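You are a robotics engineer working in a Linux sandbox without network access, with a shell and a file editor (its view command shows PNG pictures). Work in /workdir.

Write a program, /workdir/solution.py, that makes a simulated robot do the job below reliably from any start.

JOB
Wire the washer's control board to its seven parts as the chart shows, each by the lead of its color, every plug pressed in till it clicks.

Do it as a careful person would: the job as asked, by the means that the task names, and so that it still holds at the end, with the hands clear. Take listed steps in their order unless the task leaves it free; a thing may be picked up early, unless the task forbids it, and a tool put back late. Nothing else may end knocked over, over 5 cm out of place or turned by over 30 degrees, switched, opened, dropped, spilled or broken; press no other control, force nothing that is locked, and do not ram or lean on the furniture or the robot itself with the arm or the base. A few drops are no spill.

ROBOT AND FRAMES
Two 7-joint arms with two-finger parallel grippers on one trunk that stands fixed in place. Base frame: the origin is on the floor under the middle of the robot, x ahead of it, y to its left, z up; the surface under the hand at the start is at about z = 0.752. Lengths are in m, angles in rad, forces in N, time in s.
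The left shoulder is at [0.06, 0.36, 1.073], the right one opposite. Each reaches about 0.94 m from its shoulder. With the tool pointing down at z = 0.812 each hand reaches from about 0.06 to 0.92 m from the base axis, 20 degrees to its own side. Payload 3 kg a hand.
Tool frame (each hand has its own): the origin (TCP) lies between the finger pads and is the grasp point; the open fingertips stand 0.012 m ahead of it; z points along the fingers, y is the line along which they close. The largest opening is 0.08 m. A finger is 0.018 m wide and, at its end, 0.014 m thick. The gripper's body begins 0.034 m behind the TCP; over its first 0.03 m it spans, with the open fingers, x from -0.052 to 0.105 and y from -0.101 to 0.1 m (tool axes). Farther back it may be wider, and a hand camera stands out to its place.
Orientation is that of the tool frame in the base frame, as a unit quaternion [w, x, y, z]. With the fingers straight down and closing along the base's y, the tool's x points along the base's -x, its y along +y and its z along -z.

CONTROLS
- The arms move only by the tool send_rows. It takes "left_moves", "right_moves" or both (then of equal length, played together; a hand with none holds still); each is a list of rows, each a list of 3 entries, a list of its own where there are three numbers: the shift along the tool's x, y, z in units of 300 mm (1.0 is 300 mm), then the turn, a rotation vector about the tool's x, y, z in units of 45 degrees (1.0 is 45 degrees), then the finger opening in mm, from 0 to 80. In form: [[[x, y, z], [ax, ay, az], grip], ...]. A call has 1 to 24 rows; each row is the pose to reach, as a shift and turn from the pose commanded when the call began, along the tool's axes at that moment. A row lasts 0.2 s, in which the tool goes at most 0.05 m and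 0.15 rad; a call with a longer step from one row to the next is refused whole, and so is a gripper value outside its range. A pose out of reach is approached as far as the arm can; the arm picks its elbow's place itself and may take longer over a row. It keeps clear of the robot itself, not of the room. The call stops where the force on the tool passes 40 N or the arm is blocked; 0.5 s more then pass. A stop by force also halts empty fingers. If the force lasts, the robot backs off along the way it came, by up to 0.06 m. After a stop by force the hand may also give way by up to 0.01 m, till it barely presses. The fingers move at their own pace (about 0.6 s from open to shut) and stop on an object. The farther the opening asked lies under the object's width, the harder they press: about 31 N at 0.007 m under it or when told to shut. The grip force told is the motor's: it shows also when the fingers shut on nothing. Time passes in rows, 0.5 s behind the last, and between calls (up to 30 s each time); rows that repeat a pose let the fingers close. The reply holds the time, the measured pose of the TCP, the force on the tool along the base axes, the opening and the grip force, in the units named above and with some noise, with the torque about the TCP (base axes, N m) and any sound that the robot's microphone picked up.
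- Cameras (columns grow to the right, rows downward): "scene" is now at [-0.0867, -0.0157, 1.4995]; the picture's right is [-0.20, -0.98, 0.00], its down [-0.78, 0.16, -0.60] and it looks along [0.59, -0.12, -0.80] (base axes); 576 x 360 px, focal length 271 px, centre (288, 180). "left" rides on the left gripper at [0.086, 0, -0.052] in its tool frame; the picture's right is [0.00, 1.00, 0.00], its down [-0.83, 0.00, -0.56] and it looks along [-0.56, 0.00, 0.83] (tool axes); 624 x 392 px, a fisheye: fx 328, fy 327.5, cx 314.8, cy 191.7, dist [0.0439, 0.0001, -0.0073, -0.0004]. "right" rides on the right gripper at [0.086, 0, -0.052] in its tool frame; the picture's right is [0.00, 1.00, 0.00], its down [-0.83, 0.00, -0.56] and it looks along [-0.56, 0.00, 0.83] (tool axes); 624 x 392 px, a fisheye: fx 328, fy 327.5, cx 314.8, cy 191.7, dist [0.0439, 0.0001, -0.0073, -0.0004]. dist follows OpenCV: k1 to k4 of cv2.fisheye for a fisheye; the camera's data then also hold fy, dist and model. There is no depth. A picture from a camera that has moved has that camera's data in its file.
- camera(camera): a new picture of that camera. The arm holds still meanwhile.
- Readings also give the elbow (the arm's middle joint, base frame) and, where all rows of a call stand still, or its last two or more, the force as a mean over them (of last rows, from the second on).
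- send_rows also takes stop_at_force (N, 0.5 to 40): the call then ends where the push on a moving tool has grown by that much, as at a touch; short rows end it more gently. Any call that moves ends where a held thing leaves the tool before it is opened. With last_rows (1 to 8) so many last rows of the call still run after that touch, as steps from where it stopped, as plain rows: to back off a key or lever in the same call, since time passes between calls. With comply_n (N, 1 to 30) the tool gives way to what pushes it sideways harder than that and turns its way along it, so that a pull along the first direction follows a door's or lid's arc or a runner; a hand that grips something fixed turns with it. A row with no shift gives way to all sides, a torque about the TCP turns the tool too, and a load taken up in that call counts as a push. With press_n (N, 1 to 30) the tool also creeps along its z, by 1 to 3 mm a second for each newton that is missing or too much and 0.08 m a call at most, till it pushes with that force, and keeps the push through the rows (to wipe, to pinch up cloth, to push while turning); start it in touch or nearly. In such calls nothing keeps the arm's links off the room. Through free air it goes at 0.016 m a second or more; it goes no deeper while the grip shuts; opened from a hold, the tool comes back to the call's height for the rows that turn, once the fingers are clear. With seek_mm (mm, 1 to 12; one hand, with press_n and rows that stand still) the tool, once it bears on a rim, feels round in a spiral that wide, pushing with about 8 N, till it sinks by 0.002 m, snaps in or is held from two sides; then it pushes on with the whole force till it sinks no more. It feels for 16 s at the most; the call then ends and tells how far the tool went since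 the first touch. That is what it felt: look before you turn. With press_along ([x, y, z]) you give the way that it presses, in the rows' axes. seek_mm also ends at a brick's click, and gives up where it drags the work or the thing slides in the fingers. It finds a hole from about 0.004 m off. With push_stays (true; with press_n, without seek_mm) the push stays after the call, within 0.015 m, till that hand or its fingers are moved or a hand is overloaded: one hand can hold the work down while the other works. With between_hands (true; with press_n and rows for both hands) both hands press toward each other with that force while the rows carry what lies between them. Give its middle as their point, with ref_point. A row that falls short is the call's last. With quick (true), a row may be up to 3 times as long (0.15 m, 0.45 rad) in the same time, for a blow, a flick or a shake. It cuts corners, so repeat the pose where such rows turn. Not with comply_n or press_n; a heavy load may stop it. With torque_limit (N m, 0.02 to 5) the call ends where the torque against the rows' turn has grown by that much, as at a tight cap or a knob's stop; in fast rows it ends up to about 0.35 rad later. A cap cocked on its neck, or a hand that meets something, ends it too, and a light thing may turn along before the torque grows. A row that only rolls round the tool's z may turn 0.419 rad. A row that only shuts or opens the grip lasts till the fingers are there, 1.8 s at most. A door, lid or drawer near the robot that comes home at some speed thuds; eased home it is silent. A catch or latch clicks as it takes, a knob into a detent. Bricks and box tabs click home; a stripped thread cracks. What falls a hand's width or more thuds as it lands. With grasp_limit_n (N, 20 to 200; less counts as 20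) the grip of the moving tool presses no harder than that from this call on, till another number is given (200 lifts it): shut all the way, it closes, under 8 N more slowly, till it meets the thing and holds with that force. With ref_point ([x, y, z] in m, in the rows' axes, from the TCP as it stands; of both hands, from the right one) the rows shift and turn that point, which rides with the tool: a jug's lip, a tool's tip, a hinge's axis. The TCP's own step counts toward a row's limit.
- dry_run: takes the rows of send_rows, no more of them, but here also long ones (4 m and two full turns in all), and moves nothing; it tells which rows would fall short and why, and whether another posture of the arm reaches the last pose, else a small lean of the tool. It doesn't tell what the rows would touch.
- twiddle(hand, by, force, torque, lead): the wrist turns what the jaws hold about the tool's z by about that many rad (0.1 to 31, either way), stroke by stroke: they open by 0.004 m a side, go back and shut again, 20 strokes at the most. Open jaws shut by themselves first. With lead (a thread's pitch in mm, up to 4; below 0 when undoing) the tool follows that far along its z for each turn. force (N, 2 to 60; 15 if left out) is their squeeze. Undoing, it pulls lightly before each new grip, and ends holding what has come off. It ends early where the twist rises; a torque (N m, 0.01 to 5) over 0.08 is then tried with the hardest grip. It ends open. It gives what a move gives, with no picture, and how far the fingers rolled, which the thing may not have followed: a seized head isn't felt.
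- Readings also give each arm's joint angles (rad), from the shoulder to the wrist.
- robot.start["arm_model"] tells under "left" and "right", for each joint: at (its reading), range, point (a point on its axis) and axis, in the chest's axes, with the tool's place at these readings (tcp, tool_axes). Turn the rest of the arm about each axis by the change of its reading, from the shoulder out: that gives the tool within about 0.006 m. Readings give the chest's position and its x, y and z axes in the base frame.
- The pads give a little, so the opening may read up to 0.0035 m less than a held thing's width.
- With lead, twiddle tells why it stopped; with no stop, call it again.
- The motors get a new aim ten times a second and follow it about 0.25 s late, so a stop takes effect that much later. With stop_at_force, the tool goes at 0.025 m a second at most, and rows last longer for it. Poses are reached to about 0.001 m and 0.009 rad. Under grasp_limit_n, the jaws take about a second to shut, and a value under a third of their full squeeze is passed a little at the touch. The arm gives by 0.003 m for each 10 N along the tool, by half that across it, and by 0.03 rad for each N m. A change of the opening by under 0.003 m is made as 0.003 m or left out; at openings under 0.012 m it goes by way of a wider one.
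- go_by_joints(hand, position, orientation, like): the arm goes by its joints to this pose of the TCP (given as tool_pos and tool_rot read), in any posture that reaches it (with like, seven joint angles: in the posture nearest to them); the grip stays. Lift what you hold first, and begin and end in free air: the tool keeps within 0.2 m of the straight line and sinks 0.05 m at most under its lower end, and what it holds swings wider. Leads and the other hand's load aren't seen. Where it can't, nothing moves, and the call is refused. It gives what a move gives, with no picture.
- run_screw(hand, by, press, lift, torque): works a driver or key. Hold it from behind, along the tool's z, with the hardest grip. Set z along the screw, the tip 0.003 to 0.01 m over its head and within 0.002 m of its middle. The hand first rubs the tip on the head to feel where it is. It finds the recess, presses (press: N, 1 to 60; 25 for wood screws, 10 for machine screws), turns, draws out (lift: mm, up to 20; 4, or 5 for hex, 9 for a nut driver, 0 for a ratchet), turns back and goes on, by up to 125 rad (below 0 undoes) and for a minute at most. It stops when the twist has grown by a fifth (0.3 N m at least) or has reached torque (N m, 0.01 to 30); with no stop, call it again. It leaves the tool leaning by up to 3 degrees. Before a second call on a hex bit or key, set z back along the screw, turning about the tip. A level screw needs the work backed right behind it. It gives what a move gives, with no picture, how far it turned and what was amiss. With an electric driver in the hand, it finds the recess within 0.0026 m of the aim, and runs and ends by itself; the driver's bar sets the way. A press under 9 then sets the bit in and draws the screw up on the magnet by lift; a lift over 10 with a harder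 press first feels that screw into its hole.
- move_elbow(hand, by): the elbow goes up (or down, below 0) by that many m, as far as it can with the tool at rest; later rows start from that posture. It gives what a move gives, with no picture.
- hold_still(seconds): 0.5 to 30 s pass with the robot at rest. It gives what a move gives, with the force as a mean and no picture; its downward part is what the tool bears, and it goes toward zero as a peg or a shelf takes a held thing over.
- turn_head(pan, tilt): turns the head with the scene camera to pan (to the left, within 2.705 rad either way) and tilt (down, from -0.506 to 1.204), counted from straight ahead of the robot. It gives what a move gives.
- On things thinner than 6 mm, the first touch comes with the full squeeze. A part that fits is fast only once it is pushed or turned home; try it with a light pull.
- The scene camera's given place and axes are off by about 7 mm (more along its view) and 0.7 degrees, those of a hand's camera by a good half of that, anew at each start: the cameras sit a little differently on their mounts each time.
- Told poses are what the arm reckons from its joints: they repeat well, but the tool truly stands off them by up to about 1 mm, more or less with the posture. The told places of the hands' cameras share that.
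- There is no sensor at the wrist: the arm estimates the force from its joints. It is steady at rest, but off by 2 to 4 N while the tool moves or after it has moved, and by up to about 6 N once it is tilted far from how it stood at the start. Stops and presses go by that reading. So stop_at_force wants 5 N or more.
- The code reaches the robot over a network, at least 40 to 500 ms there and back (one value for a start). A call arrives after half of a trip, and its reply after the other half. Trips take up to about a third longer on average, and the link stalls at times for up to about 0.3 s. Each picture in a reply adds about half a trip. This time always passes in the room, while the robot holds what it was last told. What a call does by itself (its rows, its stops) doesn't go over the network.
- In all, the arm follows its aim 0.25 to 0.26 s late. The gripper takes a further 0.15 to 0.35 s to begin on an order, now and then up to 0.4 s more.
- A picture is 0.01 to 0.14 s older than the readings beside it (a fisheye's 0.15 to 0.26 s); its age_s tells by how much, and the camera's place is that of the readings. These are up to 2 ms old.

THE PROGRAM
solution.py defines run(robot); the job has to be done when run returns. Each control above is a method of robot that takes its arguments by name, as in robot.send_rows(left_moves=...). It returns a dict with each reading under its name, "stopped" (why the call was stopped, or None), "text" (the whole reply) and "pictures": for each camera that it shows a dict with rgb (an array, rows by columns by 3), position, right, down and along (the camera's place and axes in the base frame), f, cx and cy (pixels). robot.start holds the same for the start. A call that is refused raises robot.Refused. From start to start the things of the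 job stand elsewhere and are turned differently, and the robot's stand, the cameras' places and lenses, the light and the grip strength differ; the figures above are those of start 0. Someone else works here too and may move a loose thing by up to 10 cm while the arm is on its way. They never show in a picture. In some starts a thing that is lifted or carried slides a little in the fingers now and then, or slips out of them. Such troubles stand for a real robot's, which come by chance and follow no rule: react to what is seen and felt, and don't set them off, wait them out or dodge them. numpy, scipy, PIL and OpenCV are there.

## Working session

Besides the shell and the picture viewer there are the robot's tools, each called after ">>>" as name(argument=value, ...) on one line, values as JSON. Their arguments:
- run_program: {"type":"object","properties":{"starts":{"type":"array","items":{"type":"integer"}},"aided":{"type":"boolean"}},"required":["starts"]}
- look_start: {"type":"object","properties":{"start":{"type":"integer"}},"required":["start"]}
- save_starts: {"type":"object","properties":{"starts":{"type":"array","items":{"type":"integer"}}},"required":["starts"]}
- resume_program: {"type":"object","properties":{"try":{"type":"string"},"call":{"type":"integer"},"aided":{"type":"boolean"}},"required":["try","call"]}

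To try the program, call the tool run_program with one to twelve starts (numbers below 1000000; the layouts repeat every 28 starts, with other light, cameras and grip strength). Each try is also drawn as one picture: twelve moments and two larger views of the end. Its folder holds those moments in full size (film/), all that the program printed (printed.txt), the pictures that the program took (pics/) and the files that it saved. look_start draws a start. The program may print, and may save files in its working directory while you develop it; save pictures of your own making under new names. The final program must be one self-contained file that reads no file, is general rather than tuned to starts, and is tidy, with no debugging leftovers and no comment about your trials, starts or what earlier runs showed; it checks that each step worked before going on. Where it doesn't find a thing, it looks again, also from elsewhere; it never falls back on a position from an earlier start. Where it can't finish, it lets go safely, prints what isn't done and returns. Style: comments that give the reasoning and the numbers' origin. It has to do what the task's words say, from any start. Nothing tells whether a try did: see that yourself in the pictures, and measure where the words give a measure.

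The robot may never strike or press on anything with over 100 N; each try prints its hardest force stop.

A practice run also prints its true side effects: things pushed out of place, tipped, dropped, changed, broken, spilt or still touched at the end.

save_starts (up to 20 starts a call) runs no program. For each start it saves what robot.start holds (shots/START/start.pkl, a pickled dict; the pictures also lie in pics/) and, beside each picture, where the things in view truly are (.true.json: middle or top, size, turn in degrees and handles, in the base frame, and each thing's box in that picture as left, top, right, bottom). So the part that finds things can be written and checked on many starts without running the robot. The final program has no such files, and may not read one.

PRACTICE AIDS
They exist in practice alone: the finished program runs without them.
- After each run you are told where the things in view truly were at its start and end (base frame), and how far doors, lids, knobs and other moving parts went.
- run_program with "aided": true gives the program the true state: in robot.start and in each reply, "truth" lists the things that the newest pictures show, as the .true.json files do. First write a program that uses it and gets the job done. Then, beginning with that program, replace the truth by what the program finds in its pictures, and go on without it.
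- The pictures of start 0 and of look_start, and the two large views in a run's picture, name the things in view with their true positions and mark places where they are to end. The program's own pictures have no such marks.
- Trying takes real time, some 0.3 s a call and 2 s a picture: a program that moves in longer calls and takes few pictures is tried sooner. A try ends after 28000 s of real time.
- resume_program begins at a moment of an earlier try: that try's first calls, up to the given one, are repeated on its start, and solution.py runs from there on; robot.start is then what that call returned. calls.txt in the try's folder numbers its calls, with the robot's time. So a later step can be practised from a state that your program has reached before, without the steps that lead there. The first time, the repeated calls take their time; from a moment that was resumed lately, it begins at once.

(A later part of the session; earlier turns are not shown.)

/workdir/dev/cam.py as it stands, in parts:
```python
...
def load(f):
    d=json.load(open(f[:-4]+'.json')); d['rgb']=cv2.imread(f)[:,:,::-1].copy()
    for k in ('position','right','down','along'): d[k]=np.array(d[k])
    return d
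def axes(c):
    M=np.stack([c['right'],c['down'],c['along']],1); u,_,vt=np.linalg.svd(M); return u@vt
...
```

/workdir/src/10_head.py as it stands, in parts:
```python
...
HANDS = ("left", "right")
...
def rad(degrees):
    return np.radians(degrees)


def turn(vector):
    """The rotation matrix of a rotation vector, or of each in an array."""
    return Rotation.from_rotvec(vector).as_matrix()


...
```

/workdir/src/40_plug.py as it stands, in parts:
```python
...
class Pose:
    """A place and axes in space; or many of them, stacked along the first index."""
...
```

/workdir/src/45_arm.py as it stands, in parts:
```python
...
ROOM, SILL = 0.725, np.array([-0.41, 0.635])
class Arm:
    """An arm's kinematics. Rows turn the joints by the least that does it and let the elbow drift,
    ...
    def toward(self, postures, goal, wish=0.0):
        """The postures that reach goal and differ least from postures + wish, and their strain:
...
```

```bash
cd /workdir; sed -n 400,660p runs/037_start24/log.txt | grep -v -E "^(chest|head|right_|left_|right j|left j|time)" | cut -c1-260 | head -100; python3 - <<'E'
import pickle,numpy as np
np.set_printoptions(precision=2,suppress=True,linewidth=200)
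Q=pickle.load(open('/workdir/runs/037_start24/calls.pkl','rb'))
for q in Q:
    if 968<=q['n']<=1022: print(q['n'],q['control'][:4],q['who'][:3],np.array(q['q1']['left']),np.array(q['elbow']['left']),str(q['stopped'])[:50])
E
```

```text
1700.0 #940    swing left off 0.4 dq 0.03 None
1703.5 #941 fetch left black True
1717.0 #949    cable 842 7501 (array([ 0.0856, -0.0361,  0.0255]), array([-0.5342,  0.8454,  0.    ]), array([ 0.,  0., -1.]), 30)
1727.3 #953    shut left 2.5
1742.3 #957 lay_down left
1766.4 #968    swing left off 0.4 dq 0.01 None
1769.7 #971 lying ('left', 0.15, 0.45) [(0.0, 'black', [0.41, 0.165, 6.125]), (0.0, 'black', [0.524, 0.269, 0.53])]
1769.7 #971 plan ('black', array([0.4096, 0.1654, 6.125 ]), array([0.006 , 0.0166, 0.7854])) dry runs 0
1769.7 #971 pick left black [0.4096 0.1654 6.125 ] [0.006  0.0166 0.7854]
1769.7 #971 take left black [0.4096 0.1654 6.125 ]
1771.6 #972    swing left off 0.4 dq 0.11 None
1773.0 #973    swing left off 0.3 dq 0.0 None
1781.2 #977    fit take ['left72'] 0.77 start [0.4096 0.1654 6.125 ] -> [0.4093 0.1653 6.0223]
1788.9 #981    shut left 16.0
1795.3 #983    LEANT send_rows  of: [5.411, -1.222]
the left upper arm leant on something, up to 12 N
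1795.3 #983    send_rows ['l'] stopped: stopped in row 18 (left hand): the arm was blocked heard: None [ 2. -2. -2.] [0. 1. 0.] ['the left upper arm leant on something, up to 12 N', 'stops so far: 1']
1795.3 #983    play left miss [  1.2 -22.  -55.8] [ 0.24  -0.739 -2.24 ] [2.0, -1.7, -2.5] [-0.318, -0.087, 0.449, 2.548, -2.566, -0.365, 1.52] stopped in row 18 (left hand): the arm was blocked; the comm
1795.3 #983  TROUBLE in pick : stopped in row 18 (left hand): the arm was blocked; the commanded pose is now the measured one
1795.3 #983 wire black
1795.3 #983 straighten left black [0.48   0.0898 1.26  ]
1796.3 #984    LEANT go_by_joints 39, -0.3501, 1.3828]
the left upper arm leant on something, up to 11 N
1796.3 #984    swing left off 0.1 dq 0.1 None
1797.5 #985    LEANT go_by_joints 39, -0.3501, 1.3828]
the left upper arm leant on something, up to 11 N
1797.5 #985    swing left off 0.3 dq 0.13 None
1798.7 #986    swing left off 0.1 dq 0.07 None
1800.2 #987    play left miss [ -61.2   93.  -276.1] [ 0.539 -1.373 -1.974] [2.7, -1.1, -1.5] [-0.054, -0.098, 0.192, 2.412, -2.595, -0.572, 2.096] the left hand fell short by 0.265 m and 2.20 rad
1800.2 #987    play right miss [ -48.8 -285.9 -114.1] [-1.288  0.003  0.003] [-1.3, -2.0, -2.0] [-0.068, -0.559, -0.136, 2.421, 0.209, 1.335, -0.237] the left hand fell short by 0.265 m and 2.20 rad
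1800.2 #987  TROUBLE in straighten : the left hand fell short by 0.265 m and 2.20 rad
1800.2 #987 straighten left black [0.48   0.0898 1.26  ]
1800.2 #987    play left miss [ -61.2   93.  -276.1] [ 0.539 -1.373 -1.974] [2.7, -1.1, -1.5] [-0.054, -0.098, 0.192, 2.412, -2.595, -0.572, 2.096] the left arm has no room for this move
1800.2 #987    play right miss [ -48.8 -285.9 -114.1] [-1.288  0.003  0.003] [-1.3, -2.0, -2.0] [-0.068, -0.559, -0.136, 2.421, 0.209, 1.335, -0.237] the left arm has no room for this move
1800.2 #987  TROUBLE in straighten : the left arm has no room for this move
1801.2 #988    swing left off 0.4 dq 0.19 None
1802.1 #989    swing left off 0.4 dq 0.36 None
1802.1 #989    REFUSED go_by_joints was refused: it found no way there; nothing moved
1802.1 #989    REFUSED go_by_joints was refused: it found no way there; nothing moved
1802.1 #989    REFUSED go_by_joints was refused: it found no way there; nothing moved
1802.1 #989    REFUSED go_by_joints was refused: it found no way there; nothing moved
1803.6 #990    play left miss [ -0.2   0.2 -46.9] [ 0.001 -0.009  0.001] [3.0, 0.3, -0.8] [-0.054, -0.106, 0.188, 2.417, -2.587, -0.567, 2.084] the left hand fell short by 0.047 m and 0.01 rad
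1804.6 #991    swing left off 0.1 dq 0.1 None
1805.5 #992    swing left off 0.1 dq 0.28 None
1806.3 #993    swing left off 0.1 dq 0.43 None
1806.3 #993    REFUSED go_by_joints was refused: it found no way there; nothing moved
1806.3 #993    REFUSED go_by_joints was refused: it found no way there; nothing moved
1807.6 #994    play left miss [  -6.6 -157.4 -127. ] [-0.188 -0.388 -0.74 ] [2.6, -0.3, -0.3] [-0.058, -0.112, 0.187, 2.423, -2.587, -0.565, 2.087] the left hand fell short by 0.202 m and 0.86 rad
1807.6 #994    REFUSED go_by_joints was refused: it found no way there; nothing moved
1809.3 #995 straighten left black [0.48   0.0898 1.26  ]
1809.3 #995    play left miss [ -61.9   95.5 -274.6] [ 0.555 -1.372 -1.967] [2.3, -0.7, -0.3] [-0.058, -0.112, 0.187, 2.423, -2.587, -0.565, 2.087] the left arm has no room for this move
1809.3 #995    play right miss [ -60.4 -349.8 -139.8] [-1.569 -0.003 -0.003] [1.3, 1.6, 1.1] [-0.164, -0.583, -0.093, 2.505, -0.052, 1.215, -0.223] the left arm has no room for this move
1809.3 #995  TROUBLE in straighten : the left arm has no room for this move
1809.3 #995 straighten left black [0.48   0.0898 1.26  ]
1809.3 #995    play left miss [ -61.9   95.5 -274.6] [ 0.555 -1.372 -1.967] [2.3, -0.7, -0.3] [-0.058, -0.112, 0.187, 2.423, -2.587, -0.565, 2.087] the left arm has no room for this move
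1809.3 #995    play right miss [ -60.4 -349.8 -139.8] [-1.569 -0.003 -0.003] [1.3, 1.6, 1.1] [-0.164, -0.583, -0.093, 2.505, -0.052, 1.215, -0.223] the left arm has no room for this move
1809.3 #995  TROUBLE in straighten : the left arm has no room for this move
1810.3 #996    swing left off 0.0 dq 0.1 None
1811.1 #997    swing left off 0.0 dq 0.27 None
1812.0 #998    swing left off 0.0 dq 0.41 None
1812.0 #998    REFUSED go_by_joints was refused: it found no way there; nothing moved
1812.0 #998    REFUSED go_by_joints was refused: it found no way there; nothing moved
1813.3 #999    play left miss [  0.    0.  -45.1] [0. 0. 0.] [3.1, -1.1, -0.9] [-0.059, -0.115, 0.188, 2.421, -2.59, -0.571, 2.093] the left hand fell short by 0.045 m and 0.00 rad
1814.2 #1000    swing left off 0.1 dq 0.18 None
1815.0 #1001    swing left off 0.1 dq 0.34 None
1815.9 #1002    swing left off 0.1 dq 0.46 None
1815.9 #1002    REFUSED go_by_joints was refused: it found no way there; nothing moved
1815.9 #1002    REFUSED go_by_joints was refused: it found no way there; nothing moved
1815.9 #1002    REFUSED go_by_joints was refused: it found no way there; nothing moved
1817.5 #1003    play left miss [  -6.6 -155.5 -125.6] [-0.186 -0.39  -0.732] [2.1, -1.0, -0.3] [-0.075, -0.119, 0.199, 2.424, -2.588, -0.569, 2.093] the left hand fell short by 0.200 m and 0.85 rad
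1817.5 #1003    REFUSED go_by_joints was refused: it found no way there; nothing moved
1818.7 #1004 straighten left black [0.48   0.0898 1.26  ]
1818.7 #1004    play left miss [ -62.2   97.4 -273. ] [ 0.561 -1.369 -1.96 ] [2.1, -1.2, -0.3] [-0.075, -0.119, 0.199, 2.424, -2.587, -0.569, 2.093] the left arm has no room for this move
1818.7 #1004    play right miss [ -59.3 -349.7 -140.8] [-1.577 -0.002 -0.002] [0.5, 0.4, 1.0] [-0.164, -0.578, -0.089, 2.505, -0.059, 1.211, -0.218] the left arm has no room for this move
1818.7 #1004  TROUBLE in straighten : the left arm has no room for this move
1818.7 #1004 step_back black
1818.7 #1004 lay_down left
1819.6 #1005    swing left off 0.1 dq 0.18 None
1820.5 #1006    play left miss [ -84.9   59.2 -245.1] [-0.186 -0.39  -0.732] [2.1, -1.1, -0.4] [-0.075, -0.119, 0.199, 2.424, -2.587, -0.569, 2.093] the left hand fell short by 0.266 m and 0.85 rad
1821.4 #1007    swing left off 0.1 dq 0.18 None
1822.3 #1008    swing left off 0.0 dq 0.33 None
1823.2 #1009    swing left off 0.1 dq 0.45 None
1823.2 #1009    REFUSED go_by_joints was refused: it found no way there; nothing moved
1824.2 #1010    play left miss [-83.8  68.8 -45.9] [-0.185 -0.389 -0.723] [1.6, 0.1, 0.6] [-0.129, -0.117, 0.251, 2.424, -2.58, -0.567, 2.093] the left hand fell short by 0.118 m and 0.84 rad
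1825.2 #1011    swing left off 0.1 dq 0.1 None
1826.1 #1012    play left miss [-81.4  18.2  80.6] [-0.183 -0.383 -0.706] [1.5, -0.3, -0.4] [-0.295, -0.112, 0.414, 2.421, -2.559, -0.569, 2.093] the left hand fell short by 0.116 m and 0.82 rad
1827.0 #1013    swing left off 0.1 dq 0.1 None
1829.1 #1014    LEANT send_rows s z of: [5.934, 0.0]
the left upper arm leant on something, up to 67 N
1829.1 #1014    send_rows ['l'] stopped: stopped in row 1 (left hand): the arm was blocked heard: None [ 4. -2. -1.] [-1. -0.  2.] ['left hand out of reach, approached as far as the arm can: row 1 (row 1: joint 6, 7 at its end (1 is at the shoulder); short by 
1829.1 #1014    play left miss [-81.  -44.3 150.2] [-0.185 -0.378 -0.706] [3.7, -2.1, -0.8] [-0.349, -0.115, 0.471, 2.423, -2.55, -0.572, 2.091] stopped in row 1 (left hand): the arm was blocked; the comma
1829.1 #1014  TROUBLE in lay_down : stopped in row 1 (left hand): the arm was blocked; the commanded pose is now the measured one
1829.1 #1014  TROUBLE in step_back : stopped in row 1 (left hand): the arm was blocked; the commanded pose is now the measured one
1829.1 #1014 straighten left black [0.48   0.0898 1.26  ]
1830.8 #1015    LEANT go_by_joints 43, -0.3499, 1.3829]
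the left upper arm leant on something, up to 58 N
1830.8 #1015    swing left off 1.1 dq 0.1 stopped (left hand): the arm was blocked (upper arm on something outside); the commanded pose is now the measured one
1831.6 #1016    LEANT send_rows  of: [3.316, -4.363]
the left upper arm leant on something, up to 60 N
1831.6 #1016    send_rows ['l', 'r'] stopped: stopped in row 1 (left hand): the arm was blocked (upper arm on something outside) heard: None [ 3. -1. -2.] [-0.  1.  2.] ['left hand out of reach, approached as far as the arm can: row 1 (row 1: joint 6, 7 at its
968 go_b ['set_posture', 'play', 'park'] [ 0.42 -0.4  -0.22  2.56 -0.1   0.98  0.28] [0.02 0.4  1.4 ] None
969 send ['play', 'park', 'retrieve'] [ 0.3  -0.65 -0.29  2.53 -0.19  1.25  0.13] [-0.06  0.42  1.37] None
970 send ['play', 'view', 'look_down'] [ 0.4   0.1  -0.3   1.9   0.07  1.58  0.08] [0.17 0.34 1.38] None
972 go_b ['set_posture', 'play', 'move'] [ 0.4   0.1  -0.3   1.91  0.07  1.58  0.08] [0.17 0.34 1.38] None
973 go_b ['set_posture', 'play', 'move'] [ 0.7   0.11 -0.63  1.9   0.1   1.58  0.05] [0.17 0.33 1.38] None
974 send ['play', 'move', 'take'] [ 0.48 -0.24 -0.27  2.84 -1.21  0.08 -1.13] [0.07 0.38 1.4 ] None
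975 send ['play', 'move', 'take'] [ 0.56 -0.16 -0.09  2.78 -2.37  0.33 -0.52] [0.09 0.35 1.4 ] None
976 send ['play', 'move', 'take'] [ 0.61  0.18 -0.05  2.71 -2.6   0.56 -0.17] [0.17 0.29 1.37] None
978 send ['play', 'move', 'take'] [ 0.59  0.23 -0.04  2.7  -2.76  0.58 -0.1 ] [0.19 0.28 1.36] None
979 send ['play', 'move', 'take'] [ 0.63  0.29 -0.07  2.69 -2.81  0.64 -0.04] [0.2  0.26 1.35] None
980 send ['play', 'feel', 'take'] [ 0.63  0.37 -0.05  2.67 -2.8   0.69 -0.02] [0.22 0.25 1.34] None
981 send ['set_grip', 'shut_on_body', 'take'] [ 0.63  0.37 -0.05  2.67 -2.8   0.69 -0.02] [0.22 0.25 1.34] None
982 send ['play', 'move', 'pick'] [ 0.53 -0.12 -0.15  2.81 -2.86  0.35 -0.2 ] [0.1  0.35 1.4 ] None
983 send ['play', 'move', 'pick'] [-0.32 -0.09  0.45  2.55 -2.57 -0.36  1.52] [0.12 0.34 1.39] stopped in row 18 (left hand): the arm was blocked
984 go_b ['set_posture', 'play', 'move'] [-0.32 -0.09  0.45  2.55 -2.57 -0.36  1.52] [0.12 0.34 1.39] None
985 go_b ['set_posture', 'play', 'move'] [-0.14 -0.08  0.28  2.54 -2.62 -0.36  1.58] [0.12 0.34 1.39] None
986 go_b ['set_posture', 'play', 'move'] [ 0.14 -0.07  0.03  2.53 -2.7  -0.35  1.67] [0.12 0.35 1.39] None
987 send ['play', 'move', 'straighten'] [-0.05 -0.1   0.19  2.41 -2.6  -0.57  2.1 ] [0.11 0.35 1.39] None
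988 go_b ['set_posture', 'play', 'park'] [-0.06 -0.1   0.19  2.41 -2.59 -0.57  2.09] [0.11 0.35 1.39] None
989 go_b ['set_posture', 'play', 'park'] [-0.06 -0.1   0.19  2.41 -2.59 -0.57  2.09] [0.11 0.35 1.39] None
990 send ['play', 'park', 'wire'] [-0.05 -0.11  0.19  2.42 -2.59 -0.57  2.08] [0.11 0.35 1.4 ] None
991 go_b ['set_posture', 'play', 'park'] [-0.05 -0.11  0.19  2.42 -2.59 -0.57  2.08] [0.11 0.35 1.4 ] None
992 go_b ['set_posture', 'play', 'park'] [-0.05 -0.11  0.19  2.42 -2.59 -0.57  2.08] [0.11 0.35 1.4 ] None
993 go_b ['set_posture', 'play', 'park'] [-0.05 -0.11  0.19  2.42 -2.59 -0.57  2.08] [0.11 0.35 1.4 ] None
994 send ['play', 'park', 'wire'] [-0.06 -0.11  0.19  2.42 -2.59 -0.56  2.09] [0.11 0.35 1.4 ] None
995 send ['play', 'park', 'wire'] [-0.06 -0.11  0.19  2.42 -2.59 -0.56  2.09] [0.11 0.35 1.4 ] None
996 go_b ['set_posture', 'play', 'park'] [-0.06 -0.11  0.19  2.42 -2.59 -0.56  2.09] [0.11 0.35 1.4 ] None
997 go_b ['set_posture', 'play', 'park'] [-0.06 -0.11  0.19  2.42 -2.59 -0.56  2.09] [0.11 0.35 1.4 ] None
998 go_b ['set_posture', 'play', 'park'] [-0.06 -0.11  0.19  2.42 -2.59 -0.56  2.09] [0.11 0.35 1.4 ] None
999 send ['play', 'park', 'wire'] [-0.06 -0.12  0.19  2.42 -2.59 -0.57  2.09] [0.11 0.35 1.4 ] None
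1000 go_b ['set_posture', 'play', 'park'] [-0.06 -0.12  0.19  2.42 -2.59 -0.57  2.09] [0.11 0.35 1.4 ] None
1001 go_b ['set_posture', 'play', 'park'] [-0.06 -0.12  0.19  2.42 -2.59 -0.57  2.09] [0.11 0.35 1.4 ] None
1002 go_b ['set_posture', 'play', 'park'] [-0.06 -0.12  0.19  2.42 -2.59 -0.57  2.09] [0.11 0.35 1.4 ] None
1003 send ['play', 'park', 'wire'] [-0.07 -0.12  0.2   2.42 -2.59 -0.57  2.09] [0.1  0.35 1.4 ] None
1004 send ['play', 'park', 'wire'] [-0.07 -0.12  0.2   2.42 -2.59 -0.57  2.09] [0.1  0.35 1.4 ] None
1005 go_b ['set_posture', 'play', 'move'] [-0.07 -0.12  0.2   2.42 -2.59 -0.57  2.09] [0.1  0.35 1.4 ] None
1006 send ['play', 'move', 'lay_down'] [-0.07 -0.12  0.2   2.42 -2.59 -0.57  2.09] [0.1  0.35 1.4 ] None
1007 go_b ['set_posture', 'play', 'move'] [-0.07 -0.12  0.2   2.42 -2.59 -0.57  2.09] [0.1  0.35 1.4 ] None
1008 go_b ['set_posture', 'play', 'move'] [-0.07 -0.12  0.2   2.42 -2.59 -0.57  2.09] [0.1  0.35 1.4 ] None
1009 go_b ['set_posture', 'play', 'move'] [-0.07 -0.12  0.2   2.42 -2.59 -0.57  2.09] [0.1  0.35 1.4 ] None
1010 send ['play', 'move', 'lay_down'] [-0.13 -0.12  0.25  2.42 -2.58 -0.57  2.09] [0.1  0.34 1.4 ] None
1011 go_b ['set_posture', 'play', 'move'] [-0.13 -0.12  0.25  2.43 -2.58 -0.57  2.09] [0.1  0.34 1.4 ] None
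1012 send ['play', 'move', 'lay_down'] [-0.29 -0.11  0.41  2.42 -2.56 -0.57  2.09] [0.11 0.34 1.39] None
1013 go_b ['set_posture', 'play', 'move'] [-0.29 -0.11  0.41  2.42 -2.56 -0.57  2.09] [0.11 0.34 1.39] None
1014 send ['play', 'move', 'lay_down'] [-0.35 -0.12  0.47  2.42 -2.55 -0.57  2.09] [0.11 0.34 1.39] stopped in row 1 (left hand): the arm was blocked;
1015 go_b ['set_posture', 'play', 'move'] [-0.35 -0.12  0.47  2.42 -2.55 -0.57  2.09] [0.11 0.34 1.39] stopped (left hand): the arm was blocked (upper ar
1016 send ['play', 'move', 'straighten'] [-0.35 -0.12  0.47  2.42 -2.55 -0.57  2.09] [0.11 0.34 1.39] stopped in row 1 (left hand): the arm was blocked 
1017 go_b ['set_posture', 'play', 'park'] [-0.34 -0.11  0.48  2.42 -2.55 -0.57  2.09] [0.11 0.34 1.4 ] stopped (left hand): the arm was blocked (upper ar
1018 send ['play', 'park', 'wire'] [-0.34 -0.11  0.48  2.42 -2.55 -0.57  2.09] [0.11 0.34 1.4 ] stopped in row 1 (left hand): the arm was blocked 
1019 go_b ['set_posture', 'play', 'park'] [-0.34 -0.11  0.48  2.42 -2.55 -0.57  2.09] [0.11 0.34 1.4 ] stopped (left hand): the arm was blocked (upper ar
1020 send ['play', 'park', 'wire'] [-0.34 -0.11  0.48  2.42 -2.55 -0.57  2.09] [0.11 0.34 1.4 ] stopped in row 1 (left hand): the arm was blocked 
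1021 send ['play', 'park', 'wire'] [-0.34 -0.11  0.48  2.42 -2.55 -0.57  2.09] [0.11 0.34 1.4 ] stopped in row 1 (left hand): the arm was blocked 
1022 go_b ['set_posture', 'park', 'wire'] [-0.34 -0.11  0.48  2.42 -2.55 -0.57  2.09] [0.11 0.34 1.4 ] stopped (left hand): the arm was blocked (upper ar
```

```bash
cd /workdir; head -c 600 runs/034_start2016/calls.txt; grep -c . runs/034_start2016/calls.txt; grep -n -i "leant" runs/034_start2016/calls.txt | cut -c1-300; python3 - <<'E'
import pickle,numpy as np,glob,collections
np.set_printoptions(precision=2,suppress=True,linewidth=200)
D=collections.defaultdict(list)
for f in sorted(glob.glob('/workdir/runs/0[23]*/calls.pkl')):
    if int(f.split('/')[-2][:3])<26 or '037_start24' in f: continue
    for q in pickle.load(open(f,'rb')):
        for h in ('left','right'):
            if h+'_moves' in q['k'] or q['k'].get('hand')==h:
                w=[n for n in q['who'] if n not in('play','move','set_posture','feel','view','set_grip','shut_on_body','release','<listcomp>')]
                D[w[0] if w else '?'].append((q['q1'][h],f.split('/')[-2],q['n'],h))
for k,v in D.items():
    A=np.array([x[0] for x in v])
    print(f'{k:12s}',len(A),'|j5|',np.percentile(abs(A[:,4]),[50,99,99.9,100]),'j6',np.percentile(A[:,5],[0,.1,1,50]),'n(j6<.3)',(A[:,5]<.3).sum(),'n(|j5|>2)',(abs(A[:,4])>2).sum())
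s=pickle.load(open('shots/0/start.pkl','rb')); print(s['arm_model']['left']['range'],s['arm_model']['right']['range'])
E
```

```text
1 1.3 s go_by_joints
2 2.7 s go_by_joints
3 3.9 s send_rows
4 6.3 s send_rows
5 8.2 s send_rows
6 8.6 s camera
7 12.0 s send_rows
8 12.4 s camera
9 14.4 s send_rows
10 14.8 s camera
11 17.8 s send_rows
12 18.3 s camera
13 23.2 s send_rows
14 23.6 s camera
15 25.9 s send_rows
16 26.3 s camera
17 29.8 s send_rows
18 30.2 s camera
19 33.3 s send_rows
20 33.7 s camera
21 36.9 s send_rows
22 37.2 s camera
23 39.3 s send_rows
24 39.7 s camera
25 41.8 s send_rows
26 43.1 s go_by_joints
27 46.2 s send_rows
28 48.9 s send_rows
29 49.3 s camera
30 53.1 s send_rows
31 53.5 s camera
32 58.4 s send_rows
331120
park         8669 |j5| [0.18 1.91 2.82 2.86] j6 [-0.57 -0.54  0.51  1.23] n(j6<.3) 64 n(|j5|>2) 57
rough_panel  79 |j5| [0.18 0.22 0.23 0.23] j6 [1.23 1.23 1.23 1.5 ] n(j6<.3) 0 n(|j5|>2) 0
view_panel   5590 |j5| [0.18 1.11 1.27 1.31] j6 [0.47 0.49 0.59 1.04] n(j6<.3) 0 n(|j5|>2) 0
survey       70 |j5| [0.35 0.49 0.49 0.49] j6 [0.52 0.52 0.52 0.66] n(j6<.3) 0 n(|j5|>2) 0
look_down    3425 |j5| [0.1  0.45 0.6  0.68] j6 [0.56 0.56 0.61 1.24] n(j6<.3) 0 n(|j5|>2) 0
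take         6205 |j5| [1.04 2.49 2.79 2.86] j6 [-0.52 -0.49  0.14  0.89] n(j6<.3) 192 n(|j5|>2) 180
lower        1525 |j5| [0.53 1.99 2.71 2.85] j6 [-0.5  -0.12  0.01  0.73] n(j6<.3) 136 n(|j5|>2) 15
pick         2254 |j5| [0.23 2.36 2.73 2.75] j6 [-0.08  0.07  0.34  1.35] n(j6<.3) 13 n(|j5|>2) 34
straighten   16490 |j5| [1.59 2.16 2.5  2.55] j6 [0.26 0.44 0.56 1.19] n(j6<.3) 2 n(|j5|>2) 625
catch        10569 |j5| [0.98 2.64 2.85 2.86] j6 [-0.58 -0.55 -0.41  0.49] n(j6<.3) 3563 n(|j5|>2) 1295
bring        5684 |j5| [0.33 2.23 2.51 2.63] j6 [-0.54 -0.4  -0.    0.89] n(j6<.3) 127 n(|j5|>2) 123
insert       4097 |j5| [0.27 1.5  1.53 1.54] j6 [0.3  0.3  0.35 0.68] n(j6<.3) 0 n(|j5|>2) 0
press        1041 |j5| [0.26 1.48 1.53 1.54] j6 [0.25 0.26 0.32 0.67] n(j6<.3) 8 n(|j5|>2) 0
withdraw     2376 |j5| [0.2  1.32 1.51 1.54] j6 [0.25 0.27 0.37 0.78] n(j6<.3) 7 n(|j5|>2) 0
inspect      340 |j5| [0.13 0.45 0.6  0.6 ] j6 [1.13 1.13 1.13 1.25] n(j6<.3) 0 n(|j5|>2) 0
fetch        3489 |j5| [0.33 1.61 2.23 2.32] j6 [-0.5  -0.2  -0.01  0.6 ] n(j6<.3) 555 n(|j5|>2) 5
lay_down     2233 |j5| [0.39 1.28 1.48 1.63] j6 [0.12 0.13 0.23 0.68] n(j6<.3) 74 n(|j5|>2) 0
let_hang     1208 |j5| [0.29 1.37 2.86 2.86] j6 [-0.1  -0.08  0.21  1.19] n(j6<.3) 17 n(|j5|>2) 10
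advance      107 |j5| [0.26 1.54 2.09 2.15] j6 [0.43 0.43 0.47 1.03] n(j6<.3) 0 n(|j5|>2) 1
wire_side    1577 |j5| [1.18 1.99 2.21 2.31] j6 [-0.32 -0.31  0.47  0.88] n(j6<.3) 4 n(|j5|>2) 13
wire         4 |j5| [0.39 0.64 0.65 0.65] j6 [0.63 0.64 0.65 1.28] n(j6<.3) 0 n(|j5|>2) 0
grip_seated  155 |j5| [0.26 0.76 0.77 0.77] j6 [0.41 0.41 0.43 0.79] n(j6<.3) 0 n(|j5|>2) 0
unplug       58 |j5| [0.2  0.72 0.72 0.72] j6 [0.47 0.48 0.51 0.97] n(j6<.3) 0 n(|j5|>2) 0
step_back    5 |j5| [0.49 0.53 0.53 0.53] j6 [0.71 0.71 0.71 0.76] n(j6<.3) 0 n(|j5|>2) 0
draw_aside   28 |j5| [0.66 0.92 0.93 0.93] j6 [0.75 0.75 0.75 0.87] n(j6<.3) 0 n(|j5|>2) 0
gap          21 |j5| [0.06 0.26 0.26 0.26] j6 [0.46 0.46 0.46 0.79] n(j6<.3) 0 n(|j5|>2) 0
[[-2.86234, 2.86234], [-1.72788, 1.72788], [-2.86234, 2.86234], [0.10472, 3.03687], [-2.86234, 2.86234], [-0.57596, 3.12414], [-3.64774, 2.07694]] [[-2.86234, 2.86234], [-1.72788, 1.72788], [-2.86234, 2.86234], [0.10472, 3.03687], [-2.86234, 2.86234], [-0.57596, 3.12414], [-3.64774, 2.07694]]
```

```bash
cd /workdir; cat dev/off.py; cat > dev/t45.py <<'E'
exec(open('/workdir/dev/off.py').read())
np.set_printoptions(precision=2,suppress=True,linewidth=200)
ST=pickle.load(open('/workdir/shots/24/start.pkl','rb'))
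A=Arm(ST,'left'); A.limit=ROOM-.15; A.sill=SILL+[.405,-.15]
Q={q['n']:q for q in pickle.load(open('/workdir/runs/037_start24/calls.pkl','rb'))}
for n in (983,1012,1014):
    c=Q[n]; q=np.array(c['q0']['left'])[None]; P=Pose(*c['p0']['left']); print(n,q)
    G=[P@Pose(np.array(r[0])*.3,turn(np.array(r[1])*rad(45))) for r in c['k']['left_moves']]
    for g in G:
        q,s=A.toward(q,g); print('  ',q,s,g.place,g.axes[:,2])
    print(np.array(c['q1']['left']),c['text'][-700:])
E
python3 dev/t45.py
```

```text
# offline loader of the src modules
import glob,json,sys,time,pickle,os
exec(''.join(open(f).read() for f in sorted(glob.glob('/workdir/src/*.py'))))
np.set_printoptions(precision=4,suppress=True,linewidth=170)
def raw(f):
    d=json.load(open(f[:-4]+'.json')); d['rgb']=cv2.imread(f)[:,:,::-1].copy(); return d
def survey9(s):
    D=f'runs/009_start{s}/pics/'
    panel=find_panel(Picture(raw(D+'000_scene.png')))
    files={h:sorted(glob.glob(D+f'*_{h}.png'))[1:] for h in HANDS}
    views={h:[Picture(raw(f)) for f in files[h][:5]] for h in HANDS}
    panel,mounts,rms=calibrate(views,panel)
    white={h:white_of(views[h][0],panel) for h in HANDS}
    return panel,mounts,rms,white,{h:[Picture(raw(f),mounts[h],white[h]) for f in files[h]] for h in HANDS}
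def truth(s):
    out={}
    for c in ['scene','left','right']:
        for t in json.load(open(f'shots/{s%28}/pics/000_{c}.true.json'))['things']:
            if 'plug' in t['name']: out[tuple(t['centre'])]=t['name'].split()[0]
    return out
S9=[4,7,10,11,14,23,27]
def get9(s):
    v,mounts,white=pickle.load(open('/workdir/dev/cal9.pkl','rb'))[s]
    D=f'/workdir/runs/009_start{s}/pics/'
    return Panel(*v),{h:[Picture(raw(f),mounts[h],white[h]) for f in sorted(glob.glob(D+f'*_{h}.png'))[1:]] for h in HANDS}
def draw(im,pic,pose,sc=1,col=(0,255,255)):
    "im: BGR image scaled by sc, unflipped"
    def box(hx,hy,z0,z1):
        C=np.array([[x,y,z] for x in(-hx,hx) for y in(-hy,hy) for z in(z0,z1)])
        uv=(pic.project(pose.point(C))+.5)*sc-.5
        for i in range(8):
            for b in(1,2,4):
                if not i&b: cv2.line(im,tuple((uv[i]*16).astype(int).tolist()),tuple((uv[i|b]*16).astype(int).tolist()),col,1,cv2.LINE_AA,4)
    box(BODY/2,BODY/2,-BODY_LENGTH,0); box(NOSE_WIDE/2,NOSE_NARROW/2,0,NOSE_LENGTH); box(0,0,-BODY_LENGTH-.008,-BODY_LENGTH)
def crop(pic,pose,size=220,metres=0.07,extra=()):
    c=pose.point([0,0,-.008]); uv=pic.project(c); px=metres*pic.focal[0]/np.linalg.norm(c-pic.place); sc=size/px
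    im=cv2.resize(pic.data['rgb'][:,:,::-1].copy(),None,fx=sc,fy=sc,interpolation=cv2.INTER_CUBIC)
    draw(im,pic,pose,sc)
    for e in extra: draw(im,pic,e,sc,(255,0,255))
    return cv2.getRectSubPix(im,(size,size),tuple((uv*sc).tolist()))[::-1,::-1].copy()
def sheet(ims,cols,f='/workdir/v/a.png'):
    ims=list(ims)
    while len(ims)%cols: ims.append(np.zeros_like(ims[0]))
    cv2.imwrite(f,np.vstack([np.hstack(ims[i:i+cols]) for i in range(0,len(ims),cols)]))
def tool_of(pic):
    st=pickle.load(open('/workdir/shots/0/start.pkl','rb')); q=st['right_tool_rot']
    T=Pose(st['right_tool_pos'],Rotation.from_quat(np.roll(q,-1)).as_matrix()); C=Pose(*Picture(st['pictures']['right']).told)
    return Pose(*pic.told)@(C.inverse()@T)
983 [[ 0.53 -0.12 -0.15  2.81 -2.86  0.35 -0.2 ]]
   [[ 0.53 -0.13 -0.17  2.79 -2.86  0.3  -0.08]] [0.3] [0.41 0.22 0.88] [ 0.67 -0.18 -0.72]
   [[ 0.55 -0.13 -0.2   2.78 -2.86  0.25  0.05]] [0.3] [0.41 0.22 0.89] [ 0.65 -0.18 -0.74]
   [[ 0.56 -0.14 -0.22  2.76 -2.86  0.21  0.17]] [0.48] [0.41 0.22 0.89] [ 0.63 -0.19 -0.76]
   [[ 0.58 -0.14 -0.26  2.74 -2.86  0.17  0.3 ]] [0.63] [0.41 0.22 0.89] [ 0.61 -0.19 -0.77]
   [[ 0.6  -0.14 -0.29  2.73 -2.86  0.12  0.42]] [0.57] [0.41 0.22 0.9 ] [ 0.59 -0.19 -0.79]
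   [[ 0.63 -0.14 -0.33  2.71 -2.86  0.08  0.53]] [0.3] [0.41 0.22 0.9 ] [ 0.56 -0.19 -0.8 ]
   [[ 0.66 -0.14 -0.37  2.69 -2.86  0.04  0.64]] [0.29] [0.41 0.22 0.9 ] [ 0.54 -0.19 -0.82]
   [[ 0.68 -0.14 -0.41  2.68 -2.84 -0.    0.74]] [0.27] [0.41 0.23 0.91] [ 0.52 -0.2  -0.83]
   [[ 0.71 -0.14 -0.46  2.66 -2.81 -0.04  0.82]] [0.24] [0.41 0.23 0.91] [ 0.5  -0.2  -0.84]
   [[ 0.71 -0.13 -0.49  2.65 -2.75 -0.08  0.89]] [0.19] [0.41 0.23 0.91] [ 0.48 -0.2  -0.86]
   [[ 0.68 -0.13 -0.48  2.64 -2.69 -0.12  0.93]] [0.12] [0.41 0.23 0.92] [ 0.45 -0.2  -0.87]
   [[ 0.59 -0.12 -0.41  2.63 -2.62 -0.16  0.98]] [0.06] [0.41 0.23 0.92] [ 0.43 -0.2  -0.88]
   [[ 0.45 -0.11 -0.3   2.62 -2.6  -0.21  1.08]] [0.04] [0.41 0.23 0.92] [ 0.41 -0.2  -0.89]
   [[ 0.34 -0.1  -0.19  2.59 -2.62 -0.25  1.24]] [0.15] [0.41 0.23 0.93] [ 0.38 -0.2  -0.9 ]
   [[ 0.27 -0.09 -0.11  2.57 -2.65 -0.29  1.41]] [0.24] [0.41 0.23 0.93] [ 0.36 -0.21 -0.91]
   [[ 0.22 -0.08 -0.06  2.54 -2.68 -0.33  1.58]] [0.3] [0.41 0.24 0.93] [ 0.33 -0.21 -0.92]
   [[ 0.19 -0.07 -0.03  2.52 -2.7  -0.37  1.74]] [0.35] [0.41 0.24 0.94] [ 0.31 -0.21 -0.93]
   [[ 0.16 -0.06 -0.01  2.5  -2.72 -0.41  1.89]] [0.39] [0.41 0.24 0.94] [ 0.28 -0.21 -0.94]
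   [[ 0.15 -0.05  0.01  2.48 -2.74 -0.45  2.05]] [0.51] [0.41 0.24 0.94] [ 0.26 -0.21 -0.94]
   [[ 0.12 -0.04  0.03  2.46 -2.75 -0.48  2.08]] [1.55] [0.41 0.24 0.94] [ 0.23 -0.21 -0.95]
[-0.32 -0.09  0.45  2.55 -2.57 -0.36  1.52] 
1012 [[-0.13 -0.12  0.25  2.43 -2.58 -0.57  2.09]]
   [[-0.18 -0.03  0.36  2.34 -2.73 -0.57  2.08]] [3.61] [0.43 0.22 0.98] [ 0.24 -0.26 -0.94]
   [[-0.1   0.05  0.34  2.26 -2.86 -0.58  2.08]] [2.18] [0.44 0.21 0.97] [ 0.2  -0.22 -0.95]
   [[ 0.24  0.12  0.04  2.19 -2.86 -0.58  2.08]] [1.55] [0.45 0.21 0.96] [ 0.16 -0.17 -0.97]
   [[ 0.78  0.23 -0.52  2.11 -2.86 -0.58  2.08]] [1.3] [0.47 0.21 0.95] [ 0.12 -0.13 -0.98]
   [[ 1.28  0.58 -1.18  2.02 -2.42 -0.58  2.08]] [1.3] [0.48 0.21 0.93] [ 0.08 -0.09 -0.99]
   [[ 1.36  1.14 -1.56  1.86 -2.12 -0.58  2.08]] [1.3] [0.49 0.2  0.92] [ 0.04 -0.04 -1.  ]
   [[ 1.28  1.64 -2.01  1.41 -2.1  -0.58  2.08]] [1.3] [0.5  0.2  0.91] [ 0. -0. -1.]
   [[ 1.21  1.73 -2.72  0.97 -2.09 -0.58  2.08]] [1.51] [0.5  0.2  0.91] [ 0. -0. -1.]
[-0.29 -0.11  0.41  2.42 -2.56 -0.57  2.09] .3949]
left hand out of reach, approached as far as the arm can: row 1 (row 1: joint 6, 7 at its end (1 is at the shoulder); short by 0.013 m and 0.105 rad)
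right_tool_pos: [0.4207, -0.46, 1.1191]
right_tool_rot: [0.001, 0.0, 1.0, -0.003]
right_wrist_force: [0.7, 0.4, 1.1]
right_ft_torque: [-0.19, 0.27, -0.15]
right_grip_width: 0.0338
right_grasp_force: 0.0
right_joint angles: [-0.166, -0.578, -0.089, 2.505, -0.058, 1.211, -0.218]
right_elbow: [-0.044, -0.3501, 1.3829]
left joints allow a turn about the tool's z of: [5.934, 0.0]
chest position: [-0.0001, -0.0, 1.0728]
chest axes: [[1.0, 0.0, -0.0001], [0.0, 1.0, 0.0001], [0.0001, -0.0001, 1.0]]
head pan, tilt: [-0.175, 0.942]
stops so far: 1
1014 [[-0.29 -0.11  0.41  2.42 -2.56 -0.57  2.09]]
   [[-0.34 -0.02  0.49  2.36 -2.69 -0.55  2.08]] [9.22] [0.43 0.22 0.97] [ 0.25 -0.26 -0.93]
   [[-0.24  0.07  0.44  2.3  -2.85 -0.54  2.08]] [8.04] [0.44 0.23 0.95] [ 0.21 -0.22 -0.95]
   [[ 0.07  0.14  0.13  2.25 -2.86 -0.54  2.08]] [1.65] [0.45 0.23 0.93] [ 0.18 -0.19 -0.97]
   [[ 0.47  0.23 -0.31  2.2  -2.79 -0.58  2.08]] [1.39] [0.46 0.24 0.91] [ 0.14 -0.15 -0.98]
   [[ 0.84  0.39 -0.76  2.16 -2.55 -0.58  2.08]] [1.3] [0.47 0.24 0.9 ] [ 0.11 -0.11 -0.99]
   [[ 1.07  0.65 -1.09  2.12 -2.25 -0.58  2.08]] [1.3] [0.48 0.25 0.88] [ 0.07 -0.07 -0.99]
   [[ 1.15  0.93 -1.25  2.04 -2.1  -0.58  2.08]] [1.3] [0.49 0.25 0.86] [ 0.04 -0.04 -1.  ]
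   [[ 1.17  1.2  -1.39  1.89 -2.05 -0.58  2.08]] [1.3] [0.5  0.26 0.84] [-0.  0. -1.]
   [[ 1.2   1.27 -1.47  1.85 -2.05 -0.58  2.08]] [1.3] [0.5  0.26 0.84] [-0.  0. -1.]
[-0.35 -0.12  0.47  2.42 -2.55 -0.57  2.09] 9]
right_tool_rot: [0.0, 0.0, 1.0, -0.003]
right_wrist_force: [-0.6, -0.3, 1.9]
right_ft_torque: [-0.1, 0.31, -0.16]
right_grip_width: 0.0338
right_grasp_force: 0.1
right_joint angles: [-0.164, -0.578, -0.087, 2.503, -0.058, 1.211, -0.218]
right_elbow: [-0.043, -0.3499, 1.3829]
left joints allow a turn about the tool's z of: [5.934, 0.0]
the left upper arm leant on something, up to 67 N
chest position: [0.0015, -0.0004, 1.0729]
chest axes: [[1.0, 0.0, -0.0015], [0.0, 1.0, 0.0005], [0.0015, -0.0005, 1.0]]
head pan, tilt: [-0.175, 0.942]
hardest press of base, trunk or arm so far: 57 N
stops so far: 2
stopped in row 1 (left hand): the arm was blocked; the commanded pose is now the measured one
```

```bash
cd /workdir; python3 - <<'E'
import pickle,numpy as np,glob,collections
np.set_printoptions(precision=2,suppress=True,linewidth=200)
for f in sorted(glob.glob('/workdir/runs/0[23]*/calls.pkl')):
    if int(f.split('/')[-2][:3])<26 or '037_start24' in f: continue
    D=collections.defaultdict(list); j1=9
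    for q in pickle.load(open(f,'rb')):
        for h in ('left','right'):
            if h+'_moves' in q['k'] or q['k'].get('hand')==h:
                w=[n for n in q['who'] if n not in('play','move','set_posture','feel','view','set_grip','shut_on_body','release','<listcomp>')]
                a=q['q1'][h]
                if abs(a[4])>2.81 or a[5]<-.53: D[w[0],h[0]].append(q['n'])
    if D: print(f.split('/')[-2],{k:[n for i,n in enumerate(v) if i==0 or n-v[i-1]>12] for k,v in D.items()})
E
grep -c "fell short" runs/0{26,27,29,30,31,32,33,37}*/log.txt | grep -v ":0" | tr '\n' ' '
```

```text
026_start84 {('catch', 'l'): [798, 918]}
026_start91 {('catch', 'l'): [625]}
027_start100 {('catch', 'l'): [1811]}
027_start106 {('catch', 'r'): [1129]}
027_start4 {('park', 'r'): [709]}
027_start5 {('catch', 'l'): [1892]}
027_start80 {('take', 'r'): [805], ('lower', 'r'): [809]}
029_start24 {('catch', 'r'): [528]}
029_start25 {('catch', 'l'): [165], ('catch', 'r'): [367]}
029_start5 {('catch', 'r'): [567]}
029_start7 {('catch', 'r'): [980]}
030_start1 {('catch', 'l'): [1850]}
030_start10 {('catch', 'l'): [1926]}
030_start100 {('catch', 'r'): [1352, 1908], ('park', 'l'): [1635], ('let_hang', 'r'): [1910], ('catch', 'l'): [2348]}
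030_start12 {('park', 'r'): [1646]}
030_start21 {('catch', 'l'): [873]}
030_start3 {('park', 'l'): [120], ('catch', 'r'): [1220], ('bring', 'r'): [1227]}
030_start9 {('catch', 'r'): [1075]}
031_start4 {('park', 'r'): [351]}
032_start12 {('catch', 'l'): [1503]}
032_start19 {('catch', 'l'): [1568]}
032_start22 {('catch', 'l'): [316], ('catch', 'r'): [1692]}
032_start4 {('park', 'r'): [570]}
033_start12 {('catch', 'r'): [807]}
033_start7 {('catch', 'l'): [497]}
037_start17 {('catch', 'r'): [809]}
runs/027_start10/log.txt:1 runs/027_start100/log.txt:210 runs/027_start106/log.txt:5 runs/027_start4/log.txt:2 runs/029_start24/log.txt:3 runs/029_start25/log.txt:1 runs/029_start26/log.txt:4 runs/029_start27/log.txt:2 runs/029_start5/log.txt:2 runs/030_start1/log.txt:1 runs/030_start10/log.txt:3 runs/030_start12/log.txt:1 runs/030_start21/log.txt:5 runs/030_start3/log.txt:3 runs/031_start22/log.txt:1 runs/031_start4/log.txt:2 runs/032_start19/log.txt:11 runs/032_start22/log.txt:52 runs/032_start4/log.txt:15 runs/033_start7/log.txt:1 runs/037_start22/log.txt:1 runs/037_start24/log.txt:11 
```

```bash
cd /workdir; cat > dev/t46.py <<'E'
exec(open('/workdir/dev/off.py').read())
np.set_printoptions(precision=2,suppress=True,linewidth=200)
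ST=pickle.load(open('/workdir/shots/24/start.pkl','rb'))
A={h:Arm(ST,h) for h in HANDS}; R=[]
for f in sorted(glob.glob('/workdir/runs/03[027]*/calls.pkl')):
    for c in pickle.load(open(f,'rb')):
        if c['control']!='send_rows' or c['stopped'] or 'press_n' in c['k']: continue
        for h in HANDS:
            if h+'_moves' not in c['k']: continue
            q=np.array(c['q0'][h])[None]; q1=np.array(c['q1'][h]); a=A[h]
            if abs(q-q1).max()<.15 or min(np.minimum(x-a.low,a.high-x).min() for x in(q[0],q1))>.45: continue
            P=Pose(*c['p0'][h]); sp=np.full(7,9.); j2=9
            for r in c['k'][h+'_moves']:
                q,s=a.toward(q,P@Pose(np.array(r[0])*.3,turn(np.array(r[1])*rad(45)))); sp=np.minimum(sp,np.minimum(q[0]-a.low,a.high-q[0])); j2=min(j2,abs(q[0,1]))
            R.append([*sp,j2,q1[0]-q[0,0],'short' in c['text']])
np.save('dev/t46.npy',R)
E
time python3 dev/t46.py; python3 - <<'E'
import numpy as np
np.set_printoptions(precision=2,suppress=True,linewidth=200)
R=np.load('/workdir/dev/t46.npy'); print(len(R),R[:,9].sum()); R=R[R[:,9]==0]
for j in (3,4,5,6):
  for lo,hi in((-1,.02),(.02,.1),(.1,.2),(.2,.3),(.3,.45)):
    m=(R[:,:7].argmin(1)==j)&(R[:,j]>=lo)&(R[:,j]<hi)
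    if m.any(): print('j',j+1,lo,hi,m.sum(),np.percentile(abs(R[m,8]),[50,90,99,100]))
E
```

```text
2592 15.0
j 4 -1 0.02 34 [0.03 0.1  1.52 1.57]
j 4 0.02 0.1 75 [0.01 0.04 0.09 0.15]
j 4 0.1 0.2 156 [0.01 0.04 0.1  0.13]
j 4 0.2 0.3 270 [0.01 0.03 0.06 0.07]
j 4 0.3 0.45 833 [0.01 0.04 0.07 0.14]
j 5 -1 0.02 6 [0.04 0.07 0.07 0.08]
j 5 0.02 0.1 6 [0.01 0.04 0.05 0.05]
j 5 0.1 0.2 11 [0.01 0.04 0.1  0.11]
j 5 0.2 0.3 23 [0.01 0.04 0.14 0.15]
j 5 0.3 0.45 39 [0.01 0.02 0.09 0.1 ]
j 6 -1 0.02 2 [0.75 1.34 1.48 1.49]
j 6 0.02 0.1 22 [0.02 0.04 0.07 0.08]
j 6 0.1 0.2 14 [0.01 0.02 0.03 0.03]
j 6 0.2 0.3 12 [0.02 0.04 0.1  0.11]
j 6 0.3 0.45 20 [0.01 0.04 0.09 0.1 ]
j 7 -1 0.02 11 [0.01 0.08 1.75 1.94]
j 7 0.02 0.1 19 [0.03 0.09 0.19 0.21]
j 7 0.1 0.2 75 [0.02 0.07 0.15 0.21]
j 7 0.2 0.3 120 [0.02 0.05 0.08 0.09]
j 7 0.3 0.45 454 [0.01 0.04 0.08 0.12]
real	0m18.951s
user	0m19.071s
sys	0m0.056s
```

```bash
cd /workdir; cat > dev/t46.py <<'E'
exec(open('/workdir/dev/off.py').read())
import collections
np.set_printoptions(precision=2,suppress=True,linewidth=200)
ST=pickle.load(open('/workdir/shots/24/start.pkl','rb'))
A={h:Arm(ST,h) for h in HANDS}; N=collections.Counter()
for f in sorted(glob.glob('/workdir/runs/0[23]*/calls.pkl')):
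    if int(f.split('/')[-2][:3])<26: continue
    for c in pickle.load(open(f,'rb')):
        if c['control']!='send_rows' or 'press_n' in c['k']: continue
        if '037_start24' in f and c['n']>984: continue
        for h in HANDS:
            if h+'_moves' not in c['k']: continue
            q=np.array(c['q0'][h])[None]; q1=np.array(c['q1'][h]); a=A[h]
            if abs(q-q1).max()<.1 or min(np.minimum(x-a.low,a.high-x).min() for x in(q[0],q1))>.6: continue
            P=Pose(*c['p0'][h]); sp=np.full(7,9.); lo=hi=q[0,0]
            for r in c['k'][h+'_moves']:
                q,s=a.toward(q,P@Pose(np.array(r[0])*.3,turn(np.array(r[1])*rad(45)))); sp=np.minimum(sp,np.minimum(q[0]-a.low,a.high-q[0])); lo=min(lo,q[0,0]); hi=max(hi,q[0,0])
            w=[n for n in c['who'] if n not in('play','move','set_posture','feel','set_grip','shut_on_body','release','<listcomp>')]
            if sp.min()<.02: N[w[0],int(sp.argmin())+1]+=1
            if q1[0]<lo-.25 or q1[0]>hi+.25: print(f.split('/')[-2],c['n'],h,w[:2],sp.argmin()+1,round(sp.min(),2),np.array(c['q0'][h]),q1,round(lo,2),round(hi,2),'short' in c['text'])
print(N)
E
time python3 dev/t46.py
```

```text
026_start84 798 left ['catch', 'advance'] 5 0.0 [ 0.68  0.4   0.25  1.95  2.52  0.53 -1.85] [ 1.25  0.4  -0.31  1.97  2.86  0.57 -1.92] 0.68 0.77 False
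027_start100 1811 left ['catch', 'advance'] 6 0.0 [-0.18  0.53  1.05  1.96  0.36  0.38 -1.2 ] [ 2.05  0.91 -1.18  2.22  0.14 -0.57  0.99] -0.18 0.96 False
027_start4 705 right ['wire_side', 'wire_all'] 4 0.0 [ 0.13  0.29  0.02  2.89  1.83  0.79 -0.05] [-1.49  1.04  1.4   2.77  2.31 -0.31 -0.85] 0.13 0.14 False
027_start4 2426 left ['view', 'catch'] 6 0.66 [-0.67 -0.21  1.74  2.34  1.44  0.01 -1.16] [-1.14 -0.21  1.81  2.2   1.32  0.79 -1.81] -0.67 -0.62 False
029_start0 1026 right ['catch', 'advance'] 7 0.0 [ 0.63 -0.02  0.    2.31  1.14  0.67 -1.8 ] [ 1.62  0.63 -1.07  2.38  2.65  1.55 -3.64] 0.59 0.74 False
030_start1 1109 left ['fetch', 'retrieve'] 7 0.0 [-1.32 -0.02  1.44  2.45  0.31  0.62 -1.67] [ 1.42 -0.33 -1.52  2.7  -0.41  0.32 -3.64] -1.32 -0.52 False
030_start1 1840 left ['catch', 'advance'] 6 0.0 [-0.27  0.62  1.08  1.9   0.21  0.44 -1.15] [ 1.82  0.63 -0.97  1.87  2.76  0.2  -1.67] -0.27 0.33 False
030_start3 115 left ['wire_side', 'wire_all'] 4 0.0 [0.   0.26 0.12 2.92 1.87 0.79 0.23] [-1.55  1.06  1.45  2.83  2.2  -0.29 -0.4 ] 0.0 0.02 False
031_start4 346 right ['wire_side', 'wire_all'] 4 0.0 [ 0.31  0.29 -0.14  2.89  1.85  0.83 -0.04] [-1.49  1.04  1.44  2.8   2.2  -0.31 -0.71] 0.31 0.32 False
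032_start19 1838 right ['bring', 'insert'] 6 0.81 [ 0.7   0.35  0.16  1.83  2.    0.23 -3.06] [ 1.99  1.25 -1.6   2.05  2.27  1.2  -2.26] 0.57 0.7 True
032_start4 565 right ['wire_side', 'wire_all'] 4 0.0 [-0.07  0.29  0.2   2.89  1.83  0.74 -0.07] [-1.5   1.06  1.42  2.79  2.22 -0.32 -0.75] -0.07 -0.06 False
032_start4 1312 left ['view', 'catch'] 6 0.68 [-0.66 -0.22  1.72  2.34  1.49  0.02 -1.2 ] [-1.15 -0.21  1.81  2.2   1.33  0.79 -1.81] -0.67 -0.62 False
032_start4 1494 left ['view', 'catch'] 6 0.68 [-0.66 -0.23  1.72  2.34  1.48  0.02 -1.18] [-1.15 -0.21  1.81  2.2   1.32  0.79 -1.81] -0.67 -0.62 False
032_start4 1860 left ['view', 'catch'] 6 0.66 [-0.67 -0.2   1.74  2.34  1.46  0.   -1.18] [-1.15 -0.21  1.81  2.2   1.32  0.79 -1.81] -0.67 -0.62 False
032_start4 1880 left ['view', 'catch'] 6 0.68 [-0.66 -0.23  1.72  2.34  1.5   0.02 -1.21] [-1.15 -0.21  1.81  2.2   1.33  0.78 -1.81] -0.7 -0.62 False
032_start4 1953 left ['view', 'catch'] 6 0.68 [-0.67 -0.22  1.73  2.34  1.48  0.02 -1.19] [-1.14 -0.2   1.81  2.2   1.32  0.78 -1.81] -0.68 -0.62 False
033_start4 136 left ['view', 'catch'] 6 0.66 [-0.69 -0.21  1.76  2.34  1.46  0.   -1.18] [-1.14 -0.21  1.8   2.2   1.33  0.79 -1.81] -0.69 -0.63 False
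033_start4 843 left ['view', 'catch'] 6 0.67 [-0.66 -0.21  1.73  2.34  1.45  0.01 -1.17] [-1.16 -0.21  1.82  2.2   1.32  0.8  -1.81] -0.66 -0.62 False
037_start24 983 left ['pick', 'wire_side'] 5 0.0 [ 0.53 -0.12 -0.15  2.81 -2.86  0.35 -0.2 ] [-0.32 -0.09  0.45  2.55 -2.57 -0.36  1.52] 0.12 0.71 False
Counter({('catch', 7): 31, ('fetch', 4): 31, ('catch', 5): 15, ('park', 4): 12, ('take', 4): 10, ('wire_side', 4): 8, ('catch', 6): 7, ('lower', 4): 6, ('fetch', 7): 6, ('park', 5): 4, ('take', 7): 2, ('catch', 4): 2, ('pick', 5): 2, ('take', 2): 1, ('take', 5): 1, ('lower', 5): 1, ('pick', 4): 1, ('wire_side', 2): 1, ('park', 1): 1, ('pick', 7): 1, ('insert', 4): 1, ('let_hang', 4): 1})
real	1m54.342s
user	1m54.423s
sys	0m0.068s
```

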